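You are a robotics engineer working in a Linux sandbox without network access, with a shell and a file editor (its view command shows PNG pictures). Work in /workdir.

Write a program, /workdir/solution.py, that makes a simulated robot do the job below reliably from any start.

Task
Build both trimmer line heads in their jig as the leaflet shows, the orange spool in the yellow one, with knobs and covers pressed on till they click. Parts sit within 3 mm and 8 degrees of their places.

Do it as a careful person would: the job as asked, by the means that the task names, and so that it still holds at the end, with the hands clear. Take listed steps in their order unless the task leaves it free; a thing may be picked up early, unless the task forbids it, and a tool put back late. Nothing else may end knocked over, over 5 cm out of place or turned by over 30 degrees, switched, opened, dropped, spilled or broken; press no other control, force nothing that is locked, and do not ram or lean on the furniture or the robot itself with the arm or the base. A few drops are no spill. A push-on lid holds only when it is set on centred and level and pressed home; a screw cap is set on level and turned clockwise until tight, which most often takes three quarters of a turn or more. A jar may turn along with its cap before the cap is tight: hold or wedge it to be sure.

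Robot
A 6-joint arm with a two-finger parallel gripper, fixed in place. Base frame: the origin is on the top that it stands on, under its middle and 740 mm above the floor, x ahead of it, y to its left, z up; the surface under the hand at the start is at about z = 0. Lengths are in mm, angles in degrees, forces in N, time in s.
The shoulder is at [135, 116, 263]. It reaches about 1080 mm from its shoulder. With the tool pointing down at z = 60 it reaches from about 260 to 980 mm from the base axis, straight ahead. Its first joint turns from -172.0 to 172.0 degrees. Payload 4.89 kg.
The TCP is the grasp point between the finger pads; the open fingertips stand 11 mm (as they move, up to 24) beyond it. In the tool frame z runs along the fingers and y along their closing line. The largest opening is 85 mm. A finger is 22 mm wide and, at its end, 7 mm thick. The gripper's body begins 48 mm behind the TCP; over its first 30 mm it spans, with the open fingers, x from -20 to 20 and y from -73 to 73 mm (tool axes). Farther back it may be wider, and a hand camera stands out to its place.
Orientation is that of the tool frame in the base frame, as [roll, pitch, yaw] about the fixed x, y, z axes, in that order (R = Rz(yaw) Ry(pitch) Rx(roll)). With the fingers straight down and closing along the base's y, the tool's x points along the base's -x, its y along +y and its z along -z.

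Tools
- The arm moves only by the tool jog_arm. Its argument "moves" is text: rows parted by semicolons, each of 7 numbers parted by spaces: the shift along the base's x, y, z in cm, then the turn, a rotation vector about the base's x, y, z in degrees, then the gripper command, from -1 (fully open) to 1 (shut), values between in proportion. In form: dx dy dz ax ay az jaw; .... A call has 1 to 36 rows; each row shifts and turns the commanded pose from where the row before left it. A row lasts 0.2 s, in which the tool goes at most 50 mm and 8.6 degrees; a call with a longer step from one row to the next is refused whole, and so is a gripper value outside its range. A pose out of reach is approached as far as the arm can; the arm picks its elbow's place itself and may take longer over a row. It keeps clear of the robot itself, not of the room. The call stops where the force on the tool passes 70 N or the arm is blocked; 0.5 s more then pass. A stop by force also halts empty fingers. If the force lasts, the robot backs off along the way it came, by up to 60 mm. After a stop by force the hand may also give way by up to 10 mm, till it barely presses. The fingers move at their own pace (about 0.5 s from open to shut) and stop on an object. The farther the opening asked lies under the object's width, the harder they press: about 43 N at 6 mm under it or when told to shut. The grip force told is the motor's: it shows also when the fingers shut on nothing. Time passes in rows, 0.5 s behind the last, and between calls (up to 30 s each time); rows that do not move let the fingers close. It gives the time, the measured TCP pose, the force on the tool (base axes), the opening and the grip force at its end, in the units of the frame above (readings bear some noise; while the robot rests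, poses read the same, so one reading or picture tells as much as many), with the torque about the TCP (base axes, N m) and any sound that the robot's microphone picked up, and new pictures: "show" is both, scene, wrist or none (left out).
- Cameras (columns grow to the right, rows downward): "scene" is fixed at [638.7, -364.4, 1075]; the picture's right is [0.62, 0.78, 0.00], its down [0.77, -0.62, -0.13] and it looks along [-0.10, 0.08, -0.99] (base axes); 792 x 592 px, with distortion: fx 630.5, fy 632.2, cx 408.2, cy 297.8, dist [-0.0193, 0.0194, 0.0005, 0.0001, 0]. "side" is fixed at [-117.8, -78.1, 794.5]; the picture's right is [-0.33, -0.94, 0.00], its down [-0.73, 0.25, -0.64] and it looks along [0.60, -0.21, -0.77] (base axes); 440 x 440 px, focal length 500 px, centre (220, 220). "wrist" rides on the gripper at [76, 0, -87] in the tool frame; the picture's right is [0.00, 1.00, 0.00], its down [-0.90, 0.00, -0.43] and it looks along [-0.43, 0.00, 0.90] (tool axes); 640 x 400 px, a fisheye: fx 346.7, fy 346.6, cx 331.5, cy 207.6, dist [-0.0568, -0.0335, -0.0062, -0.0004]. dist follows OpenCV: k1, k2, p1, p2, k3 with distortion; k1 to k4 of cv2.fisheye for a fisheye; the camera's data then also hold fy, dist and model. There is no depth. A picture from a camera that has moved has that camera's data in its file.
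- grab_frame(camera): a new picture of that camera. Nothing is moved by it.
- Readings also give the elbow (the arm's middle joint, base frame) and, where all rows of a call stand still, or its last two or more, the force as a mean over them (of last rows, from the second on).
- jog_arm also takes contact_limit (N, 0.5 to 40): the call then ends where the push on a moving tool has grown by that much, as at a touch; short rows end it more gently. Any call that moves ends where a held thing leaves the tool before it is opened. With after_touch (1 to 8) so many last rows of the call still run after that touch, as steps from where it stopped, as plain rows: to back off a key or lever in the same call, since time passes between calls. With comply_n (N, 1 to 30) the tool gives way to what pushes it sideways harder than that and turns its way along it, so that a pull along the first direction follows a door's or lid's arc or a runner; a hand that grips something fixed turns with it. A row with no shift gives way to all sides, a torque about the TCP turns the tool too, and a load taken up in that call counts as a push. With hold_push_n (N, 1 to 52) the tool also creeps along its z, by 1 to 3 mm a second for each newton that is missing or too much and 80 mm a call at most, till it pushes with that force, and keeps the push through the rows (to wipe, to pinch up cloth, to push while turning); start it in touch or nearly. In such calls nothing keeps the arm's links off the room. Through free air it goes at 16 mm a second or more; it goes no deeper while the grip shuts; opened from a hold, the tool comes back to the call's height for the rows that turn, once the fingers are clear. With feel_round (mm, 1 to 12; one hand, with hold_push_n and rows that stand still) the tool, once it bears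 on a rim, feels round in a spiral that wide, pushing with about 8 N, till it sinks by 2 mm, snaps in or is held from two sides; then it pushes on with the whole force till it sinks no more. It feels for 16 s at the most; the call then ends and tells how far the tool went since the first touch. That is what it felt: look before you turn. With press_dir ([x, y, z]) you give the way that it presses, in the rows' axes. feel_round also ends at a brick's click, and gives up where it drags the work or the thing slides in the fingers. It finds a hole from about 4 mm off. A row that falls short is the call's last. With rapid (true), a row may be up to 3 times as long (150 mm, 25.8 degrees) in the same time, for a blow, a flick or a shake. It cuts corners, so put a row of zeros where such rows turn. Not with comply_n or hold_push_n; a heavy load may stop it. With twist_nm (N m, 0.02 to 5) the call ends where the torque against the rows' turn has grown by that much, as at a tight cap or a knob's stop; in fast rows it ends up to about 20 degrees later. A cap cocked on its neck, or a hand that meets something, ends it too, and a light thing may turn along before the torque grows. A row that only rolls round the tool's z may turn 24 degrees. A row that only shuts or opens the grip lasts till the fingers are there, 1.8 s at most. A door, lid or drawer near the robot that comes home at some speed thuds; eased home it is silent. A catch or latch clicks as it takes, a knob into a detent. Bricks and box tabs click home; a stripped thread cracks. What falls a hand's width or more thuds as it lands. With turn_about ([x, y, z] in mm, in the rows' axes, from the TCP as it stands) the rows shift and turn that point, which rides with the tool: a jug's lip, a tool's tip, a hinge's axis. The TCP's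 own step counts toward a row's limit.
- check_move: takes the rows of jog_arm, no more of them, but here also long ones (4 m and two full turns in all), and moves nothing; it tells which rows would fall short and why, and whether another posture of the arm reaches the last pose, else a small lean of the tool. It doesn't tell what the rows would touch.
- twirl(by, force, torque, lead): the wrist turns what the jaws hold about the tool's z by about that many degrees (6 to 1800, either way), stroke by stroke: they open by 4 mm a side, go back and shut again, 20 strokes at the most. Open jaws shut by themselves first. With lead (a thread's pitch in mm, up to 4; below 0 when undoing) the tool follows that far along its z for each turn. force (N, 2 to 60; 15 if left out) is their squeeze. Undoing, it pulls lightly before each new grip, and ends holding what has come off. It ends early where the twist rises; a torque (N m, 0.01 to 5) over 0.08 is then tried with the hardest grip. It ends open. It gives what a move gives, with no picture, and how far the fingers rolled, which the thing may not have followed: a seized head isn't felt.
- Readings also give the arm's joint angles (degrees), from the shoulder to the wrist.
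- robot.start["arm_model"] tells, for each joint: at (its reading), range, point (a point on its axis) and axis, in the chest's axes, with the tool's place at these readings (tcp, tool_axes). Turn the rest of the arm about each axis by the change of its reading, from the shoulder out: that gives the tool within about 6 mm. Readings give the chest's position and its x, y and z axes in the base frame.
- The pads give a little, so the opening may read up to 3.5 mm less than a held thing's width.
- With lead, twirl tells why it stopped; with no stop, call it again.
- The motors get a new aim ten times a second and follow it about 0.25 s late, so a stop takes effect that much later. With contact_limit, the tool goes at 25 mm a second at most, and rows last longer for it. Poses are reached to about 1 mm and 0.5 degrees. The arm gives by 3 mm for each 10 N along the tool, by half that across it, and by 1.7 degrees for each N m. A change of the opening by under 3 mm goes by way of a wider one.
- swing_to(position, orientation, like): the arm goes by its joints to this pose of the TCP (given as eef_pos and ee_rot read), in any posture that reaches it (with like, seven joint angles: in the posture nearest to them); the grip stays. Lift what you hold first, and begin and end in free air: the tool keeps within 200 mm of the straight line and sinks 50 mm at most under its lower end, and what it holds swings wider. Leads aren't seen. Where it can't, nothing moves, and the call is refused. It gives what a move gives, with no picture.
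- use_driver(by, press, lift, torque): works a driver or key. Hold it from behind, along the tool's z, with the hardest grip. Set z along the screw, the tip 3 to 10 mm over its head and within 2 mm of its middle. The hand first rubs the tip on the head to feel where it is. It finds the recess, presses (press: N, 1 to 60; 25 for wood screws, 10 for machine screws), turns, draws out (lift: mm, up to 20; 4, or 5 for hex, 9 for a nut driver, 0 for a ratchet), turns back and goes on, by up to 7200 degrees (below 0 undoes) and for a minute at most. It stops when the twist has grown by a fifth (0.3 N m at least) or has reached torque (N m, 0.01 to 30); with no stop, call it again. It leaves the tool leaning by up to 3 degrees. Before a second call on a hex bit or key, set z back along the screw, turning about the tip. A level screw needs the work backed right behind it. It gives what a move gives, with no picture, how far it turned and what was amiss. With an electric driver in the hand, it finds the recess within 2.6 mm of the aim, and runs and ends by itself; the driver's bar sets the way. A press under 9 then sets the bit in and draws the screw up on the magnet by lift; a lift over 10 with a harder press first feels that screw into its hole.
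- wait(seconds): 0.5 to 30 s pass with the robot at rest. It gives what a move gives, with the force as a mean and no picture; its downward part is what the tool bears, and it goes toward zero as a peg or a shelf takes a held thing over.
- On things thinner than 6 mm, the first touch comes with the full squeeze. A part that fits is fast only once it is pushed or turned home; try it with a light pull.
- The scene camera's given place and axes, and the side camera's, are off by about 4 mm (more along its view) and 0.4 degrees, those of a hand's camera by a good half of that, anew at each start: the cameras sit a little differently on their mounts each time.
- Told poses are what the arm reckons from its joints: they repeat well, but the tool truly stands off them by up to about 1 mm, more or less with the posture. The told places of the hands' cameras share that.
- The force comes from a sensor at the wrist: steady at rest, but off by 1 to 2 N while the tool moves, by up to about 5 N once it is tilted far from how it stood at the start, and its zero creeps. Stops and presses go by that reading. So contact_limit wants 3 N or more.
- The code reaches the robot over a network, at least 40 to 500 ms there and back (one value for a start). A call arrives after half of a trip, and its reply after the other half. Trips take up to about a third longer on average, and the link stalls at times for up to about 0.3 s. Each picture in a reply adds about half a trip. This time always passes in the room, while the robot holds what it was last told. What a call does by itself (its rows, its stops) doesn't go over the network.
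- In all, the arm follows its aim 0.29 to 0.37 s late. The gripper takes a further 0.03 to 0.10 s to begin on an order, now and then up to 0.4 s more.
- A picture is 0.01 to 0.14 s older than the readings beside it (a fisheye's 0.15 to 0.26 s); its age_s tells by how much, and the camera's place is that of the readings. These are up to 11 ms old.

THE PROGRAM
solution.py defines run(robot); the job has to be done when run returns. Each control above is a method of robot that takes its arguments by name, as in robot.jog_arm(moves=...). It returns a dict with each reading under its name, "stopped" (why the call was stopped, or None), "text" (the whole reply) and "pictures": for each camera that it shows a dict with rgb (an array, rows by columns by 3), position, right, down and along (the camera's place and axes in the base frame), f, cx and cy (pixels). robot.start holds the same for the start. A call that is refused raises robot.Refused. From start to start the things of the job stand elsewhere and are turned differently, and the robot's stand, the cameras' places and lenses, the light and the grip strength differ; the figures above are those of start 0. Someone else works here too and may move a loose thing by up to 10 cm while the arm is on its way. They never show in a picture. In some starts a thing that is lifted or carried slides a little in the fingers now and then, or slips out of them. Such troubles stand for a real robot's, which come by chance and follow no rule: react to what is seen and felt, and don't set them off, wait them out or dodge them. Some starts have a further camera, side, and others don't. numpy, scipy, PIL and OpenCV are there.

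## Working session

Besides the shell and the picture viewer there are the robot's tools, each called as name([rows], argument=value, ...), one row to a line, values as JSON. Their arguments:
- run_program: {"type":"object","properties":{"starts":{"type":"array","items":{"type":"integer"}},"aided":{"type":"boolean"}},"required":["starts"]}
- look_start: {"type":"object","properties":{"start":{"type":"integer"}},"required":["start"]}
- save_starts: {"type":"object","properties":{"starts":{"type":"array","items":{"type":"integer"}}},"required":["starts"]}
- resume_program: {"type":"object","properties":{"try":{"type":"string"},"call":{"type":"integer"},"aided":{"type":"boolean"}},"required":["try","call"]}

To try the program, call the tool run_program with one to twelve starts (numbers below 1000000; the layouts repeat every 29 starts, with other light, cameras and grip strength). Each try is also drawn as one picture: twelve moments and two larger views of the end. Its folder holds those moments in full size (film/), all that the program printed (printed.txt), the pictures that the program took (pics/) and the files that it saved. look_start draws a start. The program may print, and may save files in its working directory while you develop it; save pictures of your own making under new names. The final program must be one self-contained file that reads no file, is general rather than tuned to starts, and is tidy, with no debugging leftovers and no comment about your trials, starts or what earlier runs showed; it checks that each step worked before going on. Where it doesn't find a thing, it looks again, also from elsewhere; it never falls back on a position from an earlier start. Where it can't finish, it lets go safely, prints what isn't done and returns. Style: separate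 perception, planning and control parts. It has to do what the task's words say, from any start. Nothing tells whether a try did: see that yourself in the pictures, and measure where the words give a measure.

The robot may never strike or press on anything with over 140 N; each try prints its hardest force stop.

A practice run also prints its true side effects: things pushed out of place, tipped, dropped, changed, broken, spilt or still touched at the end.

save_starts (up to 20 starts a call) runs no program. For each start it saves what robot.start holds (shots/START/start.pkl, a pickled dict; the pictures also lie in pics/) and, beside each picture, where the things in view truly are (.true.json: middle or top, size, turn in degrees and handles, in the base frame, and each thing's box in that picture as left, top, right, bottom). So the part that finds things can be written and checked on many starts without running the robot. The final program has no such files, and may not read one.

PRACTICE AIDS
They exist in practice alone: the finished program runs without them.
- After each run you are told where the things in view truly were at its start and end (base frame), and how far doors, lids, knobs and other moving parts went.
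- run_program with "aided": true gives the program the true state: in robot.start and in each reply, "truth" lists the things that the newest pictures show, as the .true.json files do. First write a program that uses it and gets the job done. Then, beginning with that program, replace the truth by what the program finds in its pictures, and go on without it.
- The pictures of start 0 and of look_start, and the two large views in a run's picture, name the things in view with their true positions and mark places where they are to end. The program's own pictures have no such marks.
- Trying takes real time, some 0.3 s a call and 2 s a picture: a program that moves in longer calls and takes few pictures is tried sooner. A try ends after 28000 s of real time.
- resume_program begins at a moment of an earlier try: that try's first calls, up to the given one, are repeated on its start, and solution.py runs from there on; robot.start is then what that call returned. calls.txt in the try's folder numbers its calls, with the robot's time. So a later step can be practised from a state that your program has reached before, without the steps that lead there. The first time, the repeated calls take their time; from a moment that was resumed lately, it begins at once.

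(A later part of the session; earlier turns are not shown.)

run_program(starts=[0,1,2,4,5,6,7,8], aided=true)

```text
start 0: the program ran to its end; ended at 1135 s after 749 calls; force stops 0; side effects: head yellow knob is still touched; picture: runs/012_start0/film.png
truly, at the start (base frame, mm): line eyelet middle [576.0, -120.0, 8.0], turned 86.0 degrees; line eyelet middle [725.0, -218.0, 8.0], turned -117.0 degrees; yellow housing middle [875.0, -312.0, 17.0], turned -168.0 degrees; coil spring middle [699.0, -268.0, 8.0], turned 117.0 degrees; orange line spool middle [474.0, -86.0, 20.0], turned -105.0 degrees; line eyelet middle [383.0, -90.0, 8.0], turned 94.0 degrees; line eyelet middle [291.0, -318.0, 8.0], turned 54.0 degrees; red housing middle [351.0, -4.0, 17.0], turned -67.0 degrees; coil spring middle [203.0, -310.0, 8.0], turned -123.0 degrees; green line spool middle [289.0, -228.0, 20.0], turned 178.0 degrees; bump knob middle [650.0, -61.0, 12.0], turned -64.0 degrees; yellow cover middle [675.0, -398.0, 10.0], turned -80.0 degrees; bump knob middle [252.0, -363.0, 12.0], turned -90.0 degrees; red cover middle [532.0, -375.0, 10.0], turned -50.0 degrees
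truly, at the end (base frame, mm): line eyelet middle [607.0, -249.0, 31.0], turned 0.0 degrees; line eyelet middle [529.0, -250.0, 31.0], turned -180.0 degrees; yellow housing middle [568.0, -250.0, 27.0], turned -180.0 degrees; coil spring middle [569.0, -249.0, 22.0], turned 72.0 degrees; orange line spool middle [569.0, -249.0, 38.0], turned -105.0 degrees; line eyelet middle [393.0, -250.0, 31.0], turned -180.0 degrees; line eyelet middle [472.0, -251.0, 31.0], turned 0.0 degrees; red housing middle [432.0, -250.0, 27.0], turned 0.0 degrees; coil spring middle [433.0, -250.0, 22.0], turned 178.0 degrees; green line spool middle [433.0, -250.0, 38.0], turned 178.0 degrees; bump knob middle [568.0, -249.0, 80.0], turned 25.0 degrees; yellow cover middle [675.0, -398.0, 10.0], turned -80.0 degrees; bump knob middle [252.0, -363.0, 12.0], turned -90.0 degrees; red cover middle [532.0, -375.0, 10.0], turned -50.0 degrees; line head leaflet middle [383.0, -565.0, 133.0], turned -177.0 degrees
eyelet of the yellow head: the eyelet has slid in the fingers
eyelet of the yellow head: the eyelet has slid in the fingers
eyelet of the yellow head: the eyelet has slid in the fingers
eyelet of the yellow head: the eyelet has slid in the fingers
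eyelet of the yellow head: the eyelet has slid in the fingers
eyelet of the red head: the eyelet has slid in the fingers
eyelet of the red head: the eyelet has slid in the fingers
eyelet of the red head: the eyelet has slid in the fingers
eyelet of the red head: the eyelet has slid in the fingers
eyelet of the red head: the eyelet has slid in the fingers
eyelet of the red head: the eyelet has slid in the fingers
eyelet of the red head: the eyelet has slid in the fingers
eyelet of the red head: the eyelet has slid in the fingers
eyelet of the red head: the eyelet has slid in the fingers
spring of the red head: the spring has slid in the fingers
spring of the red head: the spring has slid in the fingers
knob of the yellow head: the knob has slid in the fingers
knob of the yellow head: the knob has slid in the fingers
knob of the yellow head: the knob has slid in the fingers
knob of the yellow head: the knob has slid in the fingers
knob of the yellow head: the knob has slid in the fingers
knob of the yellow head: the knob has slid in the fingers
knob of the yellow head: the knob has slid in the fingers
knob of the yellow head: the knob has slid in the fingers
knob of the yellow head: the knob has slid in the fingers
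knob of the yellow head: the knob has slid in the fingers
Stopped: too many tries. Not done: knob of the yellow head, knob of the red head, yellow cover of the yellow head, red cover of the red head.

start 1: the program ran to its end; ended at 348 s after 254 calls; force stops 0; side effects: head yellow eyelet is still touched; picture: runs/012_start1/film.png
truly, at the start (base frame, mm): line eyelet middle [851.0, -398.0, 8.0], turned 63.0 degrees; line eyelet middle [605.0, -443.0, 8.0], turned 179.0 degrees; yellow housing middle [681.0, -136.0, 17.0], turned -15.0 degrees; coil spring middle [722.0, -403.0, 8.0], turned 22.0 degrees; orange line spool middle [774.0, -282.0, 20.0], turned -83.0 degrees; line eyelet middle [162.0, -350.0, 8.0], turned -65.0 degrees; line eyelet middle [346.0, -352.0, 8.0], turned 152.0 degrees; red housing middle [373.0, -151.0, 17.0], turned -154.0 degrees; coil spring middle [369.0, -258.0, 8.0], turned -71.0 degrees; green line spool middle [272.0, -370.0, 20.0], turned 108.0 degrees; bump knob middle [861.0, -501.0, 12.0], turned 47.0 degrees; yellow cover middle [516.0, -120.0, 10.0], turned -128.0 degrees; bump knob middle [255.0, -540.0, 12.0], turned 172.0 degrees; red cover middle [464.0, -429.0, 10.0], turned 116.0 degrees
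truly, at the end (base frame, mm): line eyelet middle [851.0, -398.0, 8.0], turned 63.0 degrees; line eyelet middle [658.0, -300.0, 64.0], turned 179.0 degrees; yellow housing middle [618.0, -300.0, 29.0], turned -1.0 degrees; coil spring middle [722.0, -403.0, 8.0], turned 22.0 degrees; orange line spool middle [774.0, -282.0, 20.0], turned -83.0 degrees; line eyelet middle [162.0, -350.0, 8.0], turned -65.0 degrees; line eyelet middle [346.0, -352.0, 8.0], turned 152.0 degrees; red housing middle [482.0, -300.0, 27.0], turned 180.0 degrees; coil spring middle [369.0, -258.0, 8.0], turned -71.0 degrees; green line spool middle [272.0, -370.0, 20.0], turned 108.0 degrees; bump knob middle [861.0, -501.0, 12.0], turned 47.0 degrees; yellow cover middle [516.0, -120.0, 10.0], turned -128.0 degrees; bump knob middle [255.0, -540.0, 12.0], turned 172.0 degrees; red cover middle [464.0, -429.0, 10.0], turned 116.0 degrees; line head leaflet middle [537.0, -604.0, 133.0], turned -180.0 degrees
eyelet of the yellow head: the eyelet has slid in the fingers
eyelet of the yellow head: the eyelet has slid in the fingers
eyelet of the yellow head: the eyelet has slid in the fingers
eyelet of the yellow head: the eyelet has slid in the fingers
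eyelet of the yellow head: the eyelet has slid in the fingers
eyelet of the yellow head: the eyelet has slid in the fingers
eyelet of the yellow head: the eyelet has slid in the fingers
eyelet of the yellow head: the eyelet has slid in the fingers
eyelet of the yellow head: the eyelet has slid in the fingers
eyelet of the yellow head: the eyelet has slid in the fingers
Stopped: too many tries. Not done: eyelet of the yellow head, eyelet of the yellow head, eyelet of the red head, eyelet of the red head, spring of the yellow head, spring of the red head, orange spool of the yellow head, green spool of the red head, knob of the yellow head, knob of the red head, yellow cover of the yellow head, red cover of the red head.

start 2: the program ran to its end; ended at 454 s after 336 calls; force stops 0; side effects: head red eyelet is still touched; picture: runs/012_start2/film.png
truly, at the start (base frame, mm): line eyelet middle [869.0, -376.0, 8.0], turned 93.0 degrees; line eyelet middle [772.0, -319.0, 8.0], turned 115.0 degrees; yellow housing middle [484.0, -176.0, 17.0], turned 84.0 degrees; coil spring middle [877.0, -205.0, 8.0], turned 9.0 degrees; orange line spool middle [766.0, -413.0, 20.0], turned 12.0 degrees; line eyelet middle [321.0, -228.0, 8.0], turned -56.0 degrees; line eyelet middle [366.0, -213.0, 8.0], turned 16.0 degrees; red housing middle [219.0, -145.0, 17.0], turned -87.0 degrees; coil spring middle [320.0, -269.0, 8.0], turned 115.0 degrees; green line spool middle [352.0, -357.0, 20.0], turned -152.0 degrees; bump knob middle [516.0, -423.0, 12.0], turned 114.0 degrees; yellow cover middle [620.0, -443.0, 10.0], turned -174.0 degrees; bump knob middle [367.0, -472.0, 12.0], turned 161.0 degrees; red cover middle [220.0, -457.0, 10.0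], turned 170.0 degrees
truly, at the end (base frame, mm): line eyelet middle [869.0, -376.0, 8.0], turned 93.0 degrees; line eyelet middle [658.0, -301.0, 31.0], turned -180.0 degrees; yellow housing middle [618.0, -300.0, 27.0], turned 180.0 degrees; coil spring middle [877.0, -205.0, 8.0], turned 9.0 degrees; orange line spool middle [766.0, -413.0, 20.0], turned 12.0 degrees; line eyelet middle [321.0, -228.0, 8.0], turned -56.0 degrees; line eyelet middle [579.0, -300.0, 64.0], turned 0.0 degrees; red housing middle [482.0, -300.0, 29.0], turned 0.0 degrees; coil spring middle [320.0, -269.0, 8.0], turned 115.0 degrees; green line spool middle [352.0, -357.0, 20.0], turned -152.0 degrees; bump knob middle [516.0, -423.0, 12.0], turned 114.0 degrees; yellow cover middle [620.0, -443.0, 10.0], turned -174.0 degrees; bump knob middle [367.0, -472.0, 12.0], turned 161.0 degrees; red cover middle [220.0, -457.0, 10.0], turned 170.0 degrees; line head leaflet middle [562.0, -617.0, 133.0], turned -180.0 degrees
eyelet of the yellow head: the eyelet has slid in the fingers
eyelet of the yellow head: the eyelet has slid in the fingers
eyelet of the yellow head: the eyelet has slid in the fingers
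eyelet of the yellow head: the eyelet has slid in the fingers
eyelet of the yellow head: the eyelet has slid in the fingers
eyelet of the yellow head: the eyelet has slid in the fingers
eyelet of the yellow head: the eyelet has slid in the fingers
eyelet of the yellow head: the eyelet has slid in the fingers
eyelet of the yellow head: the eyelet has slid in the fingers
eyelet of the yellow head: the eyelet has slid in the fingers
eyelet of the yellow head: the eyelet has slid in the fingers
Stopped: too many tries. Not done: eyelet of the yellow head, eyelet of the red head, eyelet of the red head, spring of the yellow head, spring of the red head, orange spool of the yellow head, green spool of the red head, knob of the yellow head, knob of the red head, yellow cover of the yellow head, red cover of the red head.

start 4: the program ran to its end; ended at 486 s after 365 calls; force stops 0; side effects: head red eyelet is still touched; picture: runs/012_start4/film.png
truly, at the start (base frame, mm): line eyelet middle [125.0, -586.0, 8.0], turned 167.0 degrees; line eyelet middle [31.0, -475.0, 8.0], turned 172.0 degrees; yellow housing middle [324.0, -181.0, 17.0], turned -81.0 degrees; coil spring middle [356.0, -487.0, 8.0], turned 91.0 degrees; orange line spool middle [127.0, -240.0, 20.0], turned 17.0 degrees; line eyelet middle [233.0, -683.0, 8.0], turned -9.0 degrees; line eyelet middle [255.0, -736.0, 8.0], turned -10.0 degrees; red housing middle [427.0, -832.0, 17.0], turned 67.0 degrees; coil spring middle [172.0, -685.0, 8.0], turned -107.0 degrees; green line spool middle [136.0, -791.0, 20.0], turned 135.0 degrees; bump knob middle [455.0, -217.0, 12.0], turned 144.0 degrees; yellow cover middle [352.0, -319.0, 10.0], turned 60.0 degrees;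 bump knob middle [388.0, -710.0, 12.0], turned -64.0 degrees; red cover middle [391.0, -585.0, 10.0], turned -81.0 degrees; line head leaflet middle [566.0, -513.0, 133.0], turned -88.0 degrees
truly, at the end (base frame, mm): line eyelet middle [251.0, -393.0, 31.0], turned 90.0 degrees; line eyelet middle [31.0, -475.0, 8.0], turned 172.0 degrees; yellow housing middle [250.0, -432.0, 27.0], turned -90.0 degrees; coil spring middle [356.0, -487.0, 8.0], turned 91.0 degrees; orange line spool middle [127.0, -240.0, 20.0], turned 17.0 degrees; line eyelet middle [250.0, -529.0, 64.0], turned -90.0 degrees; line eyelet middle [250.0, -472.0, 31.0], turned -89.0 degrees; red housing middle [250.0, -568.0, 27.0], turned 90.0 degrees; coil spring middle [172.0, -685.0, 8.0], turned -107.0 degrees; green line spool middle [136.0, -791.0, 20.0], turned 135.0 degrees; bump knob middle [455.0, -217.0, 12.0], turned 144.0 degrees; yellow cover middle [352.0, -319.0, 10.0], turned 60.0 degrees; bump knob middle [388.0, -710.0, 12.0], turned -64.0 degrees; red cover middle [391.0, -585.0, 10.0], turned -81.0 degrees; line head leaflet middle [566.0, -513.0, 133.0], turned -88.0 degrees
eyelet of the yellow head: the eyelet has slid in the fingers
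eyelet of the yellow head: the eyelet has slid in the fingers
eyelet of the yellow head: the eyelet has slid in the fingers
eyelet of the red head: the eyelet has slid in the fingers
eyelet of the red head: the eyelet has slid in the fingers
eyelet of the red head: the eyelet has slid in the fingers
eyelet of the red head: the eyelet has slid in the fingers
eyelet of the red head: the eyelet has slid in the fingers
eyelet of the red head: the eyelet has slid in the fingers
eyelet of the red head: the eyelet has slid in the fingers
eyelet of the red head: the eyelet has slid in the fingers
eyelet of the red head: the eyelet has slid in the fingers
eyelet of the red head: the eyelet has slid in the fingers
Stopped: too many tries. Not done: eyelet of the red head, eyelet of the red head, spring of the yellow head, spring of the red head, orange spool of the yellow head, green spool of the red head, knob of the yellow head, knob of the red head, yellow cover of the yellow head, red cover of the red head.

start 5: the program ran to its end; ended at 163 s after 92 calls; force stops 0; side effects: none; picture: runs/012_start5/film.png
truly, at the start (base frame, mm): line eyelet middle [760.0, -120.0, 8.0], turned -53.0 degrees; line eyelet middle [656.0, -66.0, 8.0], turned -86.0 degrees; yellow housing middle [754.0, -211.0, 17.0], turned 14.0 degrees; coil spring middle [907.0, -136.0, 8.0], turned -33.0 degrees; orange line spool middle [559.0, 28.0, 20.0], turned 16.0 degrees; line eyelet middle [337.0, -324.0, 8.0], turned -71.0 degrees; line eyelet middle [276.0, -262.0, 8.0], turned 165.0 degrees; red housing middle [202.0, -74.0, 17.0], turned -136.0 degrees; coil spring middle [449.0, -326.0, 8.0], turned 69.0 degrees; green line spool middle [458.0, -86.0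, 20.0], turned 55.0 degrees; bump knob middle [824.0, -376.0, 12.0], turned -71.0 degrees; yellow cover middle [600.0, -318.0, 10.0], turned 36.0 degrees; bump knob middle [214.0, -242.0, 12.0], turned 117.0 degrees; red cover middle [137.0, -360.0, 10.0], turned 111.0 degrees; line head leaflet middle [476.0, -510.0, 133.0], turned -176.0 degrees
truly, at the end (base frame, mm): line eyelet middle [760.0, -120.0, 8.0], turned -53.0 degrees; line eyelet middle [656.0, -66.0, 8.0], turned -86.0 degrees; yellow housing middle [568.0, -200.0, 27.0], turned 0.0 degrees; coil spring middle [907.0, -136.0, 8.0], turned -33.0 degrees; orange line spool middle [559.0, 28.0, 20.0], turned 16.0 degrees; line eyelet middle [337.0, -324.0, 8.0], turned -71.0 degrees; line eyelet middle [276.0, -262.0, 8.0], turned 165.0 degrees; red housing middle [202.0, -74.0, 17.0], turned -136.0 degrees; coil spring middle [449.0, -326.0, 8.0], turned 69.0 degrees; green line spool middle [458.0, -86.0, 20.0], turned 55.0 degrees; bump knob middle [824.0, -376.0, 12.0], turned -71.0 degrees; yellow cover middle [600.0, -318.0, 10.0], turned 36.0 degrees; bump knob middle [214.0, -242.0, 12.0], turned 117.0 degrees; red cover middle [137.0, -360.0, 10.0], turned 111.0 degrees
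red housing of the red head: the red housing is not where it was seen
red housing of the red head: the red housing is not where it was seen
red housing of the red head: the red housing is not where it was seen
red housing of the red head: the red housing is not where it was seen
red housing of the red head: the red housing is not where it was seen
red housing of the red head: the red housing is not where it was seen
red housing of the red head: the red housing is not where it was seen
red housing of the red head: the red housing is not where it was seen
red housing of the red head: the red housing is not where it was seen
red housing of the red head: the red housing is not where it was seen
Stopped: too many tries. Not done: red housing of the red head, eyelet of the yellow head, eyelet of the yellow head, eyelet of the red head, eyelet of the red head, spring of the yellow head, spring of the red head, orange spool of the yellow head, green spool of the red head, knob of the yellow head, knob of the red head, yellow cover of the yellow head, red cover of the red head.

start 6: the program ran to its end; ended at 329 s after 246 calls; force stops 0; side effects: head yellow eyelet is still touched; picture: runs/012_start6/film.png
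truly, at the start (base frame, mm): line eyelet middle [802.0, -472.0, 8.0], turned -143.0 degrees; line eyelet middle [655.0, -285.0, 8.0], turned -87.0 degrees; yellow housing middle [540.0, -144.0, 17.0], turned -106.0 degrees; coil spring middle [656.0, -391.0, 8.0], turned -24.0 degrees; orange line spool middle [726.0, -342.0, 20.0], turned -34.0 degrees; line eyelet middle [181.0, -518.0, 8.0], turned 30.0 degrees; line eyelet middle [166.0, -428.0, 8.0], turned -114.0 degrees; red housing middle [126.0, -300.0, 17.0], turned 19.0 degrees; coil spring middle [274.0, -306.0, 8.0], turned -140.0 degrees; green line spool middle [368.0, -79.0, 20.0], turned 21.0 degrees; bump knob middle [707.0, -485.0, 12.0], turned 81.0 degrees; yellow cover middle [486.0, -423.0, 10.0], turned 26.0 degrees; bump knob middle [252.0, -426.0, 12.0], turned 96.0 degrees; red cover middle [347.0, -449.0, 10.0], turned -179.0 degrees; line head leaflet middle [450.0, -604.0, 133.0], turned -180.0 degrees
truly, at the end (base frame, mm): line eyelet middle [802.0, -472.0, 8.0], turned -143.0 degrees; line eyelet middle [558.0, -300.0, 65.0], turned 0.0 degrees; yellow housing middle [518.0, -300.0, 27.0], turned 0.0 degrees; coil spring middle [656.0, -391.0, 8.0], turned -24.0 degrees; orange line spool middle [726.0, -342.0, 20.0], turned -34.0 degrees; line eyelet middle [181.0, -518.0, 8.0], turned 30.0 degrees; line eyelet middle [166.0, -428.0, 8.0], turned -114.0 degrees; red housing middle [382.0, -300.0, 29.0], turned 0.0 degrees; coil spring middle [274.0, -306.0, 8.0], turned -140.0 degrees; green line spool middle [368.0, -79.0, 20.0], turned 21.0 degrees; bump knob middle [707.0, -485.0, 12.0], turned 81.0 degrees; yellow cover middle [486.0, -423.0, 10.0], turned 26.0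 degrees; bump knob middle [252.0, -426.0, 12.0], turned 96.0 degrees; red cover middle [347.0, -449.0, 10.0], turned -179.0 degrees; line head leaflet middle [450.0, -604.0, 133.0], turned -180.0 degrees
eyelet of the yellow head: the eyelet has slid in the fingers
eyelet of the yellow head: the eyelet has slid in the fingers
eyelet of the yellow head: the eyelet has slid in the fingers
eyelet of the yellow head: the eyelet has slid in the fingers
eyelet of the yellow head: the eyelet has slid in the fingers
eyelet of the yellow head: the eyelet has slid in the fingers
eyelet of the yellow head: the eyelet has slid in the fingers
eyelet of the yellow head: the eyelet has slid in the fingers
eyelet of the yellow head: the eyelet has slid in the fingers
eyelet of the yellow head: the eyelet has slid in the fingers
Stopped: too many tries. Not done: eyelet of the yellow head, eyelet of the yellow head, eyelet of the red head, eyelet of the red head, spring of the yellow head, spring of the red head, orange spool of the yellow head, green spool of the red head, knob of the yellow head, knob of the red head, yellow cover of the yellow head, red cover of the red head.

start 7: the program ran to its end; ended at 570 s after 365 calls; force stops 0; side effects: head red eyelet is still touched; picture: runs/012_start7/film.png
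truly, at the start (base frame, mm): line eyelet middle [346.0, -288.0, 8.0], turned 80.0 degrees; line eyelet middle [260.0, -331.0, 8.0], turned 121.0 degrees; yellow housing middle [56.0, -470.0, 17.0], turned 63.0 degrees; coil spring middle [316.0, -347.0, 8.0], turned -1.0 degrees; orange line spool middle [23.0, -327.0, 20.0], turned 37.0 degrees; line eyelet middle [55.0, -595.0, 8.0], turned 76.0 degrees; line eyelet middle [286.0, -809.0, 8.0], turned 178.0 degrees; red housing middle [165.0, -914.0, 17.0], turned -103.0 degrees; coil spring middle [414.0, -740.0, 8.0], turned -125.0 degrees; green line spool middle [287.0, -748.0, 20.0], turned 180.0 degrees; bump knob middle [194.0, -298.0, 12.0], turned 111.0 degrees; yellow cover middle [368.0, -435.0, 10.0], turned -10.0 degrees; bump knob middle [179.0, -764.0, 12.0], turned -62.0 degrees; red cover middle [378.0, -631.0, 10.0], turned 70.0 degrees
truly, at the end (base frame, mm): line eyelet middle [250.0, -472.0, 31.0], turned 90.0 degrees; line eyelet middle [251.0, -393.0, 31.0], turned 89.0 degrees; yellow housing middle [250.0, -432.0, 27.0], turned 90.0 degrees; coil spring middle [316.0, -347.0, 8.0], turned -1.0 degrees; orange line spool middle [23.0, -327.0, 20.0], turned 37.0 degrees; line eyelet middle [252.0, -529.0, 66.0], turned 90.0 degrees; line eyelet middle [286.0, -809.0, 8.0], turned 178.0 degrees; red housing middle [250.0, -568.0, 27.0], turned -90.0 degrees; coil spring middle [414.0, -740.0, 8.0], turned -125.0 degrees; green line spool middle [287.0, -748.0, 20.0], turned 180.0 degrees; bump knob middle [194.0, -298.0, 12.0], turned 111.0 degrees; yellow cover middle [368.0, -435.0, 10.0], turned -10.0 degrees; bump knob middle [179.0, -764.0, 12.0], turned -62.0 degrees; red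 cover middle [378.0, -631.0, 10.0], turned 70.0 degrees; line head leaflet middle [568.0, -496.0, 133.0], turned -92.0 degrees
eyelet of the yellow head: the eyelet has slid in the fingers
eyelet of the red head: the eyelet has slid in the fingers
eyelet of the red head: the eyelet has slid in the fingers
eyelet of the red head: the eyelet has slid in the fingers
eyelet of the red head: the eyelet has slid in the fingers
eyelet of the red head: the eyelet has slid in the fingers
eyelet of the red head: the eyelet has slid in the fingers
eyelet of the red head: the eyelet has slid in the fingers
eyelet of the red head: the eyelet has slid in the fingers
eyelet of the red head: the eyelet has slid in the fingers
eyelet of the red head: the eyelet has slid in the fingers
Stopped: too many tries. Not done: eyelet of the red head, eyelet of the red head, spring of the yellow head, spring of the red head, orange spool of the yellow head, green spool of the red head, knob of the yellow head, knob of the red head, yellow cover of the yellow head, red cover of the red head.

start 8: the program ran to its end; ended at 1443 s after 996 calls; force stops 0; side effects: head yellow knob is still touched; picture: runs/012_start8/film.png
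truly, at the start (base frame, mm): line eyelet middle [623.0, 22.0, 8.0], turned -106.0 degrees; line eyelet middle [682.0, -379.0, 8.0], turned 102.0 degrees; yellow housing middle [751.0, -219.0, 17.0], turned -88.0 degrees; coil spring middle [804.0, -326.0, 8.0], turned -53.0 degrees; orange line spool middle [886.0, -177.0, 20.0], turned -177.0 degrees; line eyelet middle [179.0, -269.0, 8.0], turned 101.0 degrees; line eyelet middle [194.0, -421.0, 8.0], turned -17.0 degrees; red housing middle [299.0, -119.0, 17.0], turned 8.0 degrees; coil spring middle [177.0, -333.0, 8.0], turned 141.0 degrees; green line spool middle [324.0, -389.0, 20.0], turned 60.0 degrees; bump knob middle [682.0, -303.0, 12.0], turned -43.0 degrees; yellow cover middle [584.0, -97.0, 10.0], turned -166.0 degrees; bump knob middle [313.0, -294.0, 12.0], turned 79.0 degrees; red cover middle [487.0, -383.0, 10.0], turned 150.0 degrees
truly, at the end (base frame, mm): line eyelet middle [528.0, -250.0, 31.0], turned -179.0 degrees; line eyelet middle [606.0, -250.0, 31.0], turned 179.0 degrees; yellow housing middle [567.0, -250.0, 27.0], turned 0.0 degrees; coil spring middle [568.0, -249.0, 22.0], turned -113.0 degrees; orange line spool middle [568.0, -249.0, 38.0], turned -177.0 degrees; line eyelet middle [393.0, -250.0, 31.0], turned -180.0 degrees; line eyelet middle [472.0, -250.0, 31.0], turned 0.0 degrees; red housing middle [432.0, -250.0, 27.0], turned 0.0 degrees; coil spring middle [433.0, -250.0, 22.0], turned 142.0 degrees; green line spool middle [433.0, -250.0, 38.0], turned 60.0 degrees; bump knob middle [568.0, -249.0, 82.0], turned 14.0 degrees; yellow cover middle [584.0, -97.0, 10.0], turned -166.0 degrees; bump knob middle [313.0, -294.0, 12.0], turned 79.0 degrees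; red cover middle [487.0, -383.0, 10.0], turned 150.0 degrees; line head leaflet middle [543.0, -561.0, 133.0], turned -179.0 degrees
yellow housing of the yellow head: it does not go into its seat
eyelet of the yellow head: the eyelet has slid in the fingers
eyelet of the yellow head: the eyelet has slid in the fingers
eyelet of the yellow head: the eyelet has slid in the fingers
eyelet of the yellow head: the eyelet has slid in the fingers
eyelet of the yellow head: the eyelet has slid in the fingers
eyelet of the yellow head: the eyelet has slid in the fingers
eyelet of the yellow head: the eyelet has slid in the fingers
eyelet of the yellow head: the eyelet has slid in the fingers
eyelet of the yellow head: the eyelet has slid in the fingers
eyelet of the yellow head: the eyelet has slid in the fingers
eyelet of the yellow head: the eyelet has slid in the fingers
eyelet of the yellow head: the eyelet has slid in the fingers
eyelet of the yellow head: the eyelet has slid in the fingers
eyelet of the yellow head: the eyelet has slid in the fingers
eyelet of the yellow head: the eyelet has slid in the fingers
eyelet of the yellow head: the eyelet has slid in the fingers
eyelet of the red head: the eyelet has slid in the fingers
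eyelet of the red head: the eyelet is not seen in the hand
eyelet of the red head: the eyelet has slid in the fingers
eyelet of the red head: the eyelet has slid in the fingers
eyelet of the red head: the eyelet has slid in the fingers
eyelet of the red head: the eyelet has slid in the fingers
spring of the yellow head: the spring has slid in the fingers
spring of the yellow head: the spring has slid in the fingers
knob of the yellow head: the knob has slid in the fingers
knob of the yellow head: the knob has slid in the fingers
knob of the yellow head: the knob has slid in the fingers
knob of the yellow head: the knob has slid in the fingers
knob of the yellow head: the knob has slid in the fingers
knob of the yellow head: the knob has slid in the fingers
knob of the yellow head: the knob has slid in the fingers
knob of the yellow head: the knob has slid in the fingers
knob of the yellow head: the knob has slid in the fingers
knob of the yellow head: the knob has slid in the fingers
Stopped: too many tries. Not done: knob of the yellow head, knob of the red head, yellow cover of the yellow head, red cover of the red head.
```

```bash
cd /workdir && ls runs | tail -9 && grep -h -E "^load|^SLID" runs/012_start1/log.txt | cut -c1-230 | head -24; echo; for s in 1 2 6 8; do echo == $s; grep -E -A3 "^INSERT (yellow|red) housing|^PLACED (yellow|red) housing" runs/012_start$s/log.txt | grep -E "^INSERT|^PLACED|push" | cut -c1-230; done
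```

```text
011_start19
012_start0
012_start1
012_start2
012_start4
012_start5
012_start6
012_start7
012_start8
load yellow housing free [-0.07 -0.17 -0.35] [ 0.27 -0.22  0.14] 0.68 expected at [ 680.91 -136.1    16.6 ] [('yellow housing', [681.0, -136.0, 17.0], -15.0, 0, [0.0, 34.0])]
load yellow housing free [-0.15 -0.08 -0.42] [ 0.14 -0.35  0.07] 0.69 expected at [ 617.38 -298.98   46.  ] [('yellow housing', [618.0, -299.0, 47.0], 0.0, 0, [30.0, 64.0])]
load yellow housing free [-0.24 -0.18 -0.47] [ 0.3  -1.7  -0.05] 0.68 expected at [ 618.11 -299.74   28.1 ] [('yellow housing', [618.0, -300.0, 29.0], -1.0, 2, [10.0, 47.0])]
load red housing free [-0.29  0.11 -0.13] [-0.22 -0.44 -0.07] 0.66 expected at [ 373.13 -150.29   16.66] [('red housing', [373.0, -150.0, 17.0], -154.0, 0, [0.0, 34.0])]
load red housing free [-0.22 -0.12 -0.21] [ 0.2  -0.37 -0.04] 0.65 expected at [ 482.05 -299.15   45.46] [('red housing', [482.0, -299.0, 46.0], 180.0, 1, [28.0, 63.0])]
load red housing free [-0.26 -0.18 -0.45] [ 0.22 -0.76  0.07] 0.62 expected at [ 482.39 -299.9    26.76] [('red housing', [482.0, -300.0, 27.0], 180.0, 0, [10.0, 44.0])]
load eyelet free [-3.55  0.05  3.25] [ 0.17 -4.18 -0.54] 0.69 expected at [ 605.84 -442.87    8.53] [('line eyelet', [606.0, -443.0, 8.0], 179.0, 1, [0.0, 17.0])]
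load eyelet free [0.59 0.23 0.07] [-0.02  5.05 -0.06] 0.55 expected at [ 656.9  -299.21   64.33] [('line eyelet', [657.0, -299.0, 64.0], 180.0, 1, [56.0, 73.0])]
SLID
load eyelet free [-3.48 -0.06  3.39] [ 0.14 -3.58 -0.6 ] 0.60 expected at [ 621.65 -420.16    8.85] [('line eyelet', [622.0, -421.0, 8.0], 180.0, 0, [0.0, 17.0])]
load eyelet free [-3.4   0.35  3.42] [ 0.47 -3.26  0.12] 0.43 expected at [ 656.85 -299.63   64.85] [('line eyelet', [657.0, -300.0, 64.0], -180.0, 0, [56.0, 73.0])]
SLID
load eyelet free [-3.32  0.11  3.29] [ 0.02 -3.43  0.36] 0.57 expected at [ 622.32 -419.4     8.48] [('line eyelet', [623.0, -420.0, 8.0], -180.0, 0, [0.0, 17.0])]
load eyelet free [-2.55  0.3   3.35] [ 0.26  0.26 -0.46] 0.46 expected at [ 656.99 -300.     64.98] [('line eyelet', [657.0, -300.0, 65.0], -179.0, 0, [57.0, 73.0])]
SLID
load eyelet free [-3.59 -0.08  3.28] [-0.23 -4.19 -0.37] 0.57 expected at [ 621.76 -420.01    8.17] [('line eyelet', [622.0, -420.0, 8.0], -179.0, 0, [0.0, 17.0])]
load eyelet free [-2.33  0.08  2.71] [-0.11 -1.12 -1.68] 0.44 expected at [ 656.83 -298.67   63.97] [('line eyelet', [657.0, -298.0, 64.0], 180.0, 1, [56.0, 73.0])]
SLID
load eyelet free [-3.42  0.05  3.18] [-0.12 -4.02 -0.56] 0.63 expected at [ 622.17 -419.74    8.21] [('line eyelet', [622.0, -420.0, 8.0], 180.0, 0, [0.0, 17.0])]
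load eyelet free [-3.47  0.35  3.39] [ 0.54 -3.51 -0.09] 0.42 expected at [ 657.34 -300.25   64.91] [('line eyelet', [658.0, -300.0, 65.0], -180.0, 0, [57.0, 74.0])]
SLID
load eyelet free [-3.47  0.02  3.39] [ 0.09 -3.57  0.15] 0.61 expected at [ 622.24 -419.38    8.58] [('line eyelet', [622.0, -420.0, 8.0], -180.0, 0, [0.0, 17.0])]
load eyelet free [-2.24  0.3   2.55] [ 0.08 -1.53 -0.48] 0.42 expected at [ 657.   -300.25   64.98] [('line eyelet', [657.0, -300.0, 65.0], -180.0, 0, [56.0, 73.0])]
SLID

== 1
INSERT yellow housing of the yellow head short 3.10 off [ 0.25 -0.23] [] [('yellow housing', [618.0, -300.0, 31.0], -1.0, 4, [10.0, 52.0])]
   > 72.10 [618.0, -299.9, 46.8] [179.9, 0.2, 89.3] F [-1.74, 1.0, 7.46] o 12.00 30.90 {'hold_push_n': 11}  
  push 0.80 []
PLACED yellow housing of the yellow head [ 0.36  0.28 -0.  ] -0.46 [0.54] [] [('yellow housing', [618.0, -300.0, 29.0], -1.0, 2, [10.0, 47.0])]
INSERT red housing of the red head short -0.54 off [ 0.33 -0.33] [] [('red housing', [482.0, -300.0, 27.0], 180.0, 0, [10.0, 44.0])]
PLACED red housing of the red head [ 0.13 -0.16 -0.  ] -0.70 [0.6] [] [('red housing', [482.0, -300.0, 27.0], 180.0, 0, [10.0, 44.0])]
== 2
INSERT yellow housing of the yellow head short 1.28 off [-0.26 -0.06] [] [('yellow housing', [618.0, -300.0, 29.0], -180.0, 2, [10.0, 47.0])]
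   > 65.90 [617.8, -299.9, 46.2] [179.8, 0.1, 90.0] F [-1.87, 0.01, 7.5] o 12.00 20.80 {'hold_push_n': 11}  
  push -0.72 []
PLACED yellow housing of the yellow head [ 0.21 -0.3  -0.  ] 0.19 [0.55] [] [('yellow housing', [618.0, -300.0, 27.0], -180.0, 0, [10.0, 44.0])]
INSERT red housing of the red head short 3.15 off [-0.04  0.33] [] [('red housing', [482.0, -299.0, 31.0], 1.0, 4, [10.0, 52.0])]
   > 128.50 [482.0, -299.5, 49.9] [-179.6, 0.3, -89.0] F [-1.64, 2.11, 9.4] o 12.00 20.50 {'hold_push_n': 11}  
  push 3.05 []
   > 130.20 [482.0, -299.6, 49.9] [-179.6, 0.3, -89.0] F [-1.59, 2.06, 10.06] o 12.00 21.00 {'hold_push_n': 11}  
INSERT red housing of the red head short 2.86 off [-0.18 -0.04] [] [('red housing', [482.0, -300.0, 31.0], 1.0, 4, [10.0, 51.0])]
   > 141.20 [481.9, -300.1, 49.5] [-179.9, 0.6, -89.4] F [-1.8, 1.94, 9.64] o 12.00 21.40 {'hold_push_n': 11}  
  push 2.66 []
   > 143.00 [481.8, -300.0, 49.3] [-179.9, 0.6, -89.4] F [-2.28, 2.5, 10.41] o 12.00 21.00 {'hold_push_n': 11}  
PLACED red housing of the red head [ 0.37  0.97 -0.  ] -0.43 [0.56] [] [('red housing', [482.0, -300.0, 29.0], 0.0, 2, [10.0, 47.0])]
== 6
INSERT yellow housing of the yellow head short -0.66 off [ 0.46 -0.41] [] [('yellow housing', [518.0, -300.0, 27.0], 0.0, 0, [10.0, 44.0])]
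PLACED yellow housing of the yellow head [ 0.59 -0.11 -0.  ] -0.25 [0.57] [] [('yellow housing', [518.0, -300.0, 27.0], 0.0, 0, [10.0, 44.0])]
INSERT red housing of the red head short 0.56 off [ 0.11 -0.01] [] [('red housing', [382.0, -300.0, 29.0], 0.0, 2, [10.0, 47.0])]
PLACED red housing of the red head [ 0.13 -0.81  0.  ] 0.25 [0.61] [] [('red housing', [382.0, -300.0, 29.0], 0.0, 2, [10.0, 47.0])]
== 8
INSERT yellow housing of the yellow head short 7.97 off [ 0.35 -0.33] [] [('yellow housing', [568.0, -251.0, 34.0], -4.0, 0, [17.0, 51.0])]
   > 70.40 [568.3, -250.5, 54.4] [-179.9, 0.0, 90.0] F [-1.23, 1.47, 9.25] o 12.00 35.10 {'hold_push_n': 11}  
  push 7.97 []
   > 72.20 [568.4, -250.6, 54.4] [-180.0, 0.0, 90.1] F [-1.28, 1.49, 10.56] o 12.00 34.80 {'hold_push_n': 11}  
INSERT yellow housing of the yellow head short 7.97 off [ 0.12 -0.04] [] [('yellow housing', [568.0, -250.0, 34.0], -5.0, 0, [17.0, 51.0])]
   > 101.70 [566.5, -250.2, 54.2] [180.0, 0.1, 88.7] F [0.05, -0.32, 7.33] o 12.00 34.30 {'hold_push_n': 10, 'feel_round': 2.5}  {'the tool went since the first touch': '[-1.4, -0.3, -0.1]'}
  push 7.77 []
   > 103.50 [566.9, -249.7, 54.2] [179.9, 0.3, 89.2] F [-1.3, -2.23, 9.84] o 12.00 34.90 {'hold_push_n': 11}  
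INSERT yellow housing of the yellow head short 7.57 off [ 0.09 -0.52] [] [('yellow housing', [568.0, -250.0, 34.0], -7.0, 0, [17.0, 51.0])]
   > 131.50 [568.2, -252.2, 54.1] [179.5, -0.1, 89.2] F [0.04, -0.05, 7.35] o 12.00 34.60 {'hold_push_n': 10, 'feel_round': 2.5}  {'the tool went since the first touch': '[0.3, -1.9, -0.1]'}
  push 7.67 []
   > 133.30 [567.9, -252.1, 54.1] [179.6, -0.1, 89.8] F [0.85, 0.21, 9.21] o 12.00 34.80 {'hold_push_n': 11}  
INSERT yellow housing of the yellow head short 7.57 off [0.06 0.06] [] [('yellow housing', [568.0, -250.0, 34.0], -7.0, 0, [17.0, 51.0])]
   > 158.50 [568.3, -251.7, 53.7] [179.6, 0.4, 90.2] F [0.07, -0.29, 7.12] o 11.70 34.90 {'hold_push_n': 10, 'feel_round': 2.5}  {'the tool went since the first touch': '[0.2, -1.7, -0.2]'}
  push 7.27 []
   > 160.30 [567.8, -251.8, 53.7] [180.0, 0.3, 90.7] F [1.9, 0.37, 9.4] o 11.70 35.00 {'hold_push_n': 11}  
INSERT yellow housing of the yellow head short 1.31 off [ 0.51 -0.44] [] [('yellow housing', [568.0, -250.0, 29.0], -1.0, 2, [10.0, 47.0])]
   > 195.80 [568.5, -250.0, 48.2] [179.8, 0.0, 89.5] F [-2.5, 1.71, 9.06] o 12.00 34.10 {'hold_push_n': 11}  
  push 1.21 []
   > 197.60 [568.5, -250.0, 48.2] [179.8, 0.0, 89.5] F [-2.82, 1.96, 10.41] o 12.00 34.70 {'hold_push_n': 11}  
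PLACED yellow housing of the yellow head [-0.51  0.4   0.  ] 0.08 [0.55] [] [('yellow housing', [568.0, -250.0, 29.0], 0.0, 2, [9.0, 48.0])]
INSERT red housing of the red head short -0.52 off [0.14 0.12] [] [('red housing', [432.0, -250.0, 27.0], 0.0, 0, [10.0, 44.0])]
PLACED red housing of the red head [-0.01  0.18 -0.  ] 0.02 [0.63] [] [('red housing', [432.0, -250.0, 27.0], 0.0, 0, [10.0, 44.0])]
```

```bash
cd /workdir && grep -v '^   >' runs/012_start5/log.txt | grep -v '^settle' | cut -c1-220 | sed -n 1,60p
```

```text
leaflet [ -20.19 -213.94    0.  ] -175.78
leaflet [ -26.51 -214.41    0.  ] -175.78
jig [ 500.11 -199.91   -0.  ] -0.03 mount [ 76.19   0.83 -88.63]
  stock yellow cover [ 599.91 -317.91] 0.68 0.93 [('yellow cover', [600.0, -318.0, 10.0], 36.0, 0, [0.0, 19.0])]
  stock spring [ 449.83 -326.05] 0.65 0.89 [('coil spring', [449.0, -326.0, 8.0], 69.0, 0, [0.0, 16.0])]
  stock eyelet [ 276.77 -261.33] 0.64 0.99 [('line eyelet', [276.0, -262.0, 8.0], 165.0, 0, [0.0, 17.0])]
  stock eyelet [655.62 -66.49] 0.77 0.94 [('line eyelet', [656.0, -66.0, 8.0], -86.0, 0, [0.0, 17.0])]
  stock eyelet [ 759.96 -120.38] 0.67 1.10 [('line eyelet', [760.0, -120.0, 8.0], -53.0, 0, [0.0, 17.0])]
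  stock eyelet [ 337.1  -324.06] 0.77 0.97 [('line eyelet', [337.0, -324.0, 8.0], -71.0, 0, [0.0, 17.0])]
  stock yellow housing [ 754.11 -211.89] 0.73 1.01 [('yellow housing', [754.0, -211.0, 17.0], 14.0, 0, [0.0, 34.0])]
  stock yellow cover [ 599.77 -317.9 ] 0.72 0.80 [('yellow cover', [600.0, -318.0, 10.0], 36.0, 0, [0.0, 19.0])]
  stock orange spool [559.79  27.83] 0.74 1.10 [('orange line spool', [559.0, 28.0, 20.0], 16.0, 0, [0.0, 40.0])]
  stock green spool [458.49 -85.78] 0.71 0.90 [('green line spool', [458.0, -86.0, 20.0], 55.0, 0, [0.0, 40.0])]
  stock eyelet [655.87 -66.96] 0.74 0.99 [('line eyelet', [656.0, -66.0, 8.0], -86.0, 0, [0.0, 17.0])]
  stock green spool [458.54 -85.33] 0.67 0.89 [('green line spool', [458.0, -86.0, 20.0], 55.0, 0, [0.0, 40.0])]
  stock spring [ 449.33 -325.65] 0.70 0.78 [('coil spring', [449.0, -326.0, 8.0], 69.0, 0, [0.0, 16.0])]
  stock eyelet [ 276.63 -260.58] 0.71 0.94 [('line eyelet', [276.0, -262.0, 8.0], 165.0, 0, [0.0, 17.0])]
  stock eyelet [ 336.93 -323.62] 0.82 0.87 [('line eyelet', [337.0, -324.0, 8.0], -71.0, 0, [0.0, 17.0])]
===== yellow housing of the yellow head
grasp yellow housing Grasp(yaw=90, lean=0, width=12.0, direct=True)
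above yellow housing (array([ 754.46, -211.28,   -0.  ]), np.float64(14.058178411667852), 0.7328711605583679) [('yellow housing', [754.0, -211.0, 17.0], 14.0, 0, [0.0, 34.0])]
  stock yellow housing [ 754.47 -211.27] 0.73 0.64 [('yellow housing', [754.0, -211.0, 17.0], 14.0, 0, [0.0, 34.0])]
  stock yellow cover [ 599.89 -317.62] 0.66 0.85 [('yellow cover', [600.0, -318.0, 10.0], 36.0, 0, [0.0, 19.0])]
  stock spring [ 905.96 -136.51] 0.65 0.80 [('coil spring', [907.0, -136.0, 8.0], -33.0, 0, [0.0, 16.0])]
grasp yellow housing Grasp(yaw=90, lean=0, width=12.0, direct=True)
near [ 754.46 -211.28   -0.  ] 0.76 [('yellow housing', [754.0, -211.0, 17.0], 14.0, 0, [0.0, 34.0])]
two [ 754.4  -211.29   -0.14] 14.00
held [ 0.15  0.   36.54] -> [ 0.35 -0.03 36.54] 90.03
load yellow housing free [-0.36 -0.06 -0.31] [ 0.09 -0.69  0.04] 0.61 expected at [ 754.99 -210.94   16.86] [('yellow housing', [755.0, -211.0, 17.0], 14.0, 0, [0.0, 34.0])]
load yellow housing free [-0.34 -0.23 -0.43] [ 0.43 -0.69 -0.04] 0.61 expected at [ 568.   -200.4    46.26] [('yellow housing', [568.0, -200.0, 46.0], 0.0, 0, [29.0, 64.0])]
flat [0.01 0.02 0.  ]
target [-0.16  0.09  0.  ] 0.03 0.78
INSERT yellow housing of the yellow head short -0.74 off [ 0.44 -0.03] [] [('yellow housing', [568.0, -200.0, 27.0], 0.0, 0, [10.0, 44.0])]
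load yellow housing free [-0.49 -0.22 -0.48] [ 0.28 -1.08  0.25] 0.56 expected at [ 568.42 -200.     26.56] [('yellow housing', [568.0, -200.0, 27.0], 0.0, 0, [10.0, 44.0])]
PLACED yellow housing of the yellow head [ 0.46 -0.25 -0.  ] -0.01 [0.56] [] [('yellow housing', [568.0, -200.0, 27.0], 0.0, 0, [10.0, 44.0])]
===== red housing of the red head
  stock red housing [202.28 -75.04] 0.77 0.95 [('red housing', [202.0, -74.0, 17.0], -136.0, 0, [0.0, 34.0])]
  stock knob [ 214.42 -241.99] 0.80 0.87 [('bump knob', [214.0, -242.0, 12.0], 117.0, 0, [0.0, 24.0])]
  stock eyelet [ 336.71 -324.3 ] 0.82 0.92 [('line eyelet', [337.0, -324.0, 8.0], -71.0, 0, [0.0, 17.0])]
  stock eyelet [ 276.15 -261.73] 0.84 0.86 [('line eyelet', [276.0, -262.0, 8.0], 165.0, 0, [0.0, 17.0])]
grasp red housing Grasp(yaw=90, lean=36, width=12.0, direct=False)
above None None [('red housing', [202.0, -74.0, 17.0], -136.0, 0, [0.0, 34.0])]
TROUBLE the red housing is not where it was seen
===== red housing of the red head
  stock red housing [201.61 -74.47] 0.77 0.84 [('red housing', [202.0, -74.0, 17.0], -136.0, 0, [0.0, 34.0])]
  stock eyelet [ 275.18 -261.43] 0.80 0.99 [('line eyelet', [276.0, -262.0, 8.0], 165.0, 0, [0.0, 17.0])]
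grasp red housing Grasp(yaw=90, lean=36, width=12.0, direct=False)
above None None [('red housing', [202.0, -74.0, 17.0], -136.0, 0, [0.0, 34.0])]
TROUBLE the red housing is not where it was seen
===== red housing of the red head
  stock red housing [201.89 -74.05] 0.72 0.91 [('red housing', [202.0, -74.0, 17.0], -136.0, 0, [0.0, 34.0])]
  stock red cover [ 135.65 -359.8 ] 0.68 1.41 [('red cover', [137.0, -360.0, 10.0], 111.0, 0, [0.0, 19.0])]
grasp red housing Grasp(yaw=90, lean=36, width=12.0, direct=False)
above None None [('red housing', [202.0, -74.0, 17.0], -136.0, 0, [0.0, 34.0])]
TROUBLE the red housing is not where it was seen
===== red housing of the red head
  stock red housing [201.48 -74.88] 0.72 0.89 [('red housing', [202.0, -74.0, 17.0], -136.0, 0, [0.0, 34.0])]
  stock knob [ 212.89 -242.15] 0.83 0.89 [('bump knob', [214.0, -242.0, 12.0], 117.0, 0, [0.0, 24.0])]
  stock eyelet [ 275.57 -261.45] 0.81 0.96 [('line eyelet', [276.0, -262.0, 8.0], 165.0, 0, [0.0, 17.0])]
grasp red housing Grasp(yaw=90, lean=36, width=12.0, direct=False)
```

```bash
cd /workdir && for s in 8 1; do echo == $s; awk '/===== yellow housing/{f=1} f{print} /^INSERT/{if(f) exit}' runs/012_start$s/log.txt | grep -v stock | cut -c1-170 | sed 's/F \[[^]]*\]//' | tail -34; done
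```

```text
== 8
===== yellow housing of the yellow head
   > 44.10 [660.9, -249.7, 184.9] [-179.8, -14.7, -0.2]  o 85.30 0.00   
   > 45.10 [660.7, -250.0, 184.8] [-179.8, -14.8, -0.2]  o 85.30 0.10   {'pic': 10}
grasp yellow housing Grasp(yaw=270, lean=0, width=12.0, direct=True)
   > 47.90 [696.8, -220.7, 132.5] [179.7, -0.1, 2.4]  o 25.20 0.00   
   > 48.90 [696.8, -220.8, 132.5] [179.7, -0.2, 2.3]  o 25.20 0.00   {'pic': 11}
above yellow housing (array([ 750.95, -218.89,   -0.  ]), np.float64(92.15620273770348), 0.8046461605309938) [('yellow housing', [751.0, -219.0, 17.0], -88.0, 0, [0.0, 34
grasp yellow housing Grasp(yaw=270, lean=0, width=12.0, direct=True)
   > 51.90 [751.4, -218.7, 67.5] [-179.8, 0.0, 2.3]  o 25.20 0.10   
   > 52.90 [751.4, -218.8, 67.6] [-179.8, -0.1, 2.3]  o 25.20 0.00   {'pic': 12}
near [ 750.95 -218.89   -0.  ] 0.80 [('yellow housing', [751.0, -219.0, 17.0], -88.0, 0, [0.0, 34.0])]
two [ 750.92 -218.84   -0.23] 92.19
settle 0 [0.48 0.04 0.44] [-0.2   0.09 -0.11]
   > 56.00 [751.4, -218.9, 35.9] [-179.8, -0.1, 2.3]  o 25.20 0.10 {'contact_limit': 5}  
   > 57.20 [751.4, -218.8, 35.9] [-179.8, -0.1, 2.3]  o 12.00 34.20   
   > 58.20 [751.4, -218.8, 35.9] [-179.8, -0.1, 2.3]  o 12.00 34.50   {'pic': 13}
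held [-0.55  0.   36.13] -> [-0.42  0.18 36.13] -90.33
load yellow housing free [-0.19  0.04 -0.55] [-0.03 -0.47 -0.04] 0.70 expected at [ 751.05 -218.86   16.77] [('yellow housing', [751.0, -219.0, 17.0], -88.0, 0, [0.0, 34.
   > 59.40 [751.0, -218.8, 47.1] [-179.8, -0.1, 2.3]  o 12.00 34.70   
   > 63.20 [568.4, -250.4, 65.9] [-179.5, 0.1, 89.5]  o 12.00 34.60   
   > 64.20 [568.4, -250.4, 65.6] [180.0, 0.0, 89.5]  o 12.00 35.10   {'pic': 14}
load yellow housing free [-0.23 -0.02  1.45] [ 0.13 -0.35  0.06] 0.63 expected at [ 568.51 -250.79   46.47] [('yellow housing', [568.0, -250.0, 45.0], -5.0, 0, [28.0, 62.
flat [0.41 0.16 0.  ]
target [ 0.02  0.05 -0.  ] -0.08 0.78
settle 0 [ 0.55 -0.33 10.67] [0.1  0.2  0.54]
   > 65.90 [568.2, -249.4, 54.9] [-179.5, 0.1, 90.0]  o 12.00 35.00   
settle 1 [ 0.03  0.61 -0.03] [ 0.2  -0.3   0.04]
   > 67.30 [568.0, -250.3, 54.6] [-180.0, 0.0, 90.0]  o 12.00 34.70   
settle 2 [ 0.15 -0.23 -0.33] [0.1  0.2  0.04]
   > 68.60 [568.2, -250.4, 54.4] [-180.0, 0.0, 90.0]  o 12.00 35.20 {'contact_limit': 7} stopped in row 3: the force on the tool changed by as much as w
INSERT yellow housing of the yellow head short 7.97 off [ 0.35 -0.33] [] [('yellow housing', [568.0, -251.0, 34.0], -4.0, 0, [17.0, 51.0])]
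== 1
grasp yellow housing Grasp(yaw=270, lean=0, width=12.0, direct=True)
   > 47.10 [665.7, -188.5, 132.2] [-179.9, -0.1, 74.4]  o 24.80 0.10   
   > 48.10 [665.6, -188.6, 132.2] [180.0, -0.2, 74.3]  o 24.80 0.10   {'pic': 10}
above yellow housing (array([ 680.14, -136.  ,   -0.  ]), np.float64(164.71654454211924), 0.780839246548102) [('yellow housing', [681.0, -136.0, 17.0], -15.0, 0, [0.0, 34
grasp yellow housing Grasp(yaw=270, lean=0, width=12.0, direct=True)
   > 50.70 [680.7, -136.2, 67.7] [-179.9, -0.2, 74.8]  o 24.80 0.00   
   > 51.70 [680.7, -136.2, 67.5] [-179.9, -0.2, 74.7]  o 24.80 0.00   {'pic': 11}
near [ 680.64 -136.     -0.  ] 0.78 [('yellow housing', [681.0, -136.0, 17.0], -15.0, 0, [0.0, 34.0])]
two [ 680.29 -135.99   -0.4 ] 164.61
settle 0 [ 0.41 -0.21  0.5 ] [-0.22 -0.04 -0.09]
   > 54.80 [680.8, -136.3, 35.5] [-179.9, -0.2, 74.7]  o 24.80 0.00 {'contact_limit': 5}  
   > 56.00 [680.8, -136.3, 35.3] [-180.0, 0.1, 74.7]  o 12.00 30.80   
   > 57.00 [680.8, -136.3, 35.3] [-180.0, 0.1, 74.7]  o 12.00 30.80   {'pic': 12}
held [ 0.23  0.   35.7 ] -> [ 0.28  0.05 35.7 ] -90.31
load yellow housing free [-0.07 -0.17 -0.35] [ 0.27 -0.22  0.14] 0.68 expected at [ 680.91 -136.1    16.6 ] [('yellow housing', [681.0, -136.0, 17.0], -15.0, 0, [0.0, 34.
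   > 58.10 [680.2, -136.1, 47.2] [-180.0, 0.1, 74.7]  o 12.00 30.90   
   > 60.50 [617.2, -299.5, 64.5] [179.9, 0.1, 89.8]  o 12.00 30.50   
   > 61.50 [617.3, -299.2, 64.7] [179.9, 0.1, 89.8]  o 12.00 30.50   {'pic': 13}
load yellow housing free [-0.15 -0.08 -0.42] [ 0.14 -0.35  0.07] 0.69 expected at [ 617.38 -298.98   46.  ] [('yellow housing', [618.0, -299.0, 47.0], 0.0, 0, [30.0, 64.0
flat [-0.03  0.02 -0.  ]
target [-0.22  0.05 -0.  ] 0.14 0.76
settle 0 [-0.25  0.5  10.2 ] [ 0.    0.1  -0.04]
   > 63.10 [618.4, -300.3, 54.8] [179.9, 0.1, 89.8]  o 12.00 30.20   
settle 1 [ 0.85 -0.6   0.3 ] [ 0.    0.1  -0.04]
   > 64.50 [617.1, -299.6, 54.0] [179.9, 0.1, 89.8]  o 12.00 30.50   
settle 2 [-0.45  0.1  -0.5 ] [ 0.    0.1  -0.04]
   > 65.90 [618.2, -299.6, 54.6] [-179.6, 0.3, 89.8]  o 12.00 30.60   
settle 3 [ 0.34 -0.03  0.1 ] [ 0.2  -0.4  -0.04]
   > 67.30 [617.4, -299.5, 55.2] [-180.0, -0.4, 89.8]  o 12.00 30.70   
settle 4 [-0.21  0.51  0.7 ] [-0.5   0.   -0.04]
   > 68.70 [617.3, -299.7, 54.7] [179.9, 0.1, 89.3]  o 12.00 30.70   
settle 5 [-0.25 -0.    0.2 ] [0.   0.1  0.46]
   > 70.30 [617.8, -299.8, 49.1] [179.9, 0.3, 89.3]  o 12.00 31.10 {'contact_limit': 7} stopped in row 4: the force on the tool changed by as much as wa
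INSERT yellow housing of the yellow head short 3.10 off [ 0.25 -0.23] [] [('yellow housing', [618.0, -300.0, 31.0], -1.0, 4, [10.0, 52.0])]
```

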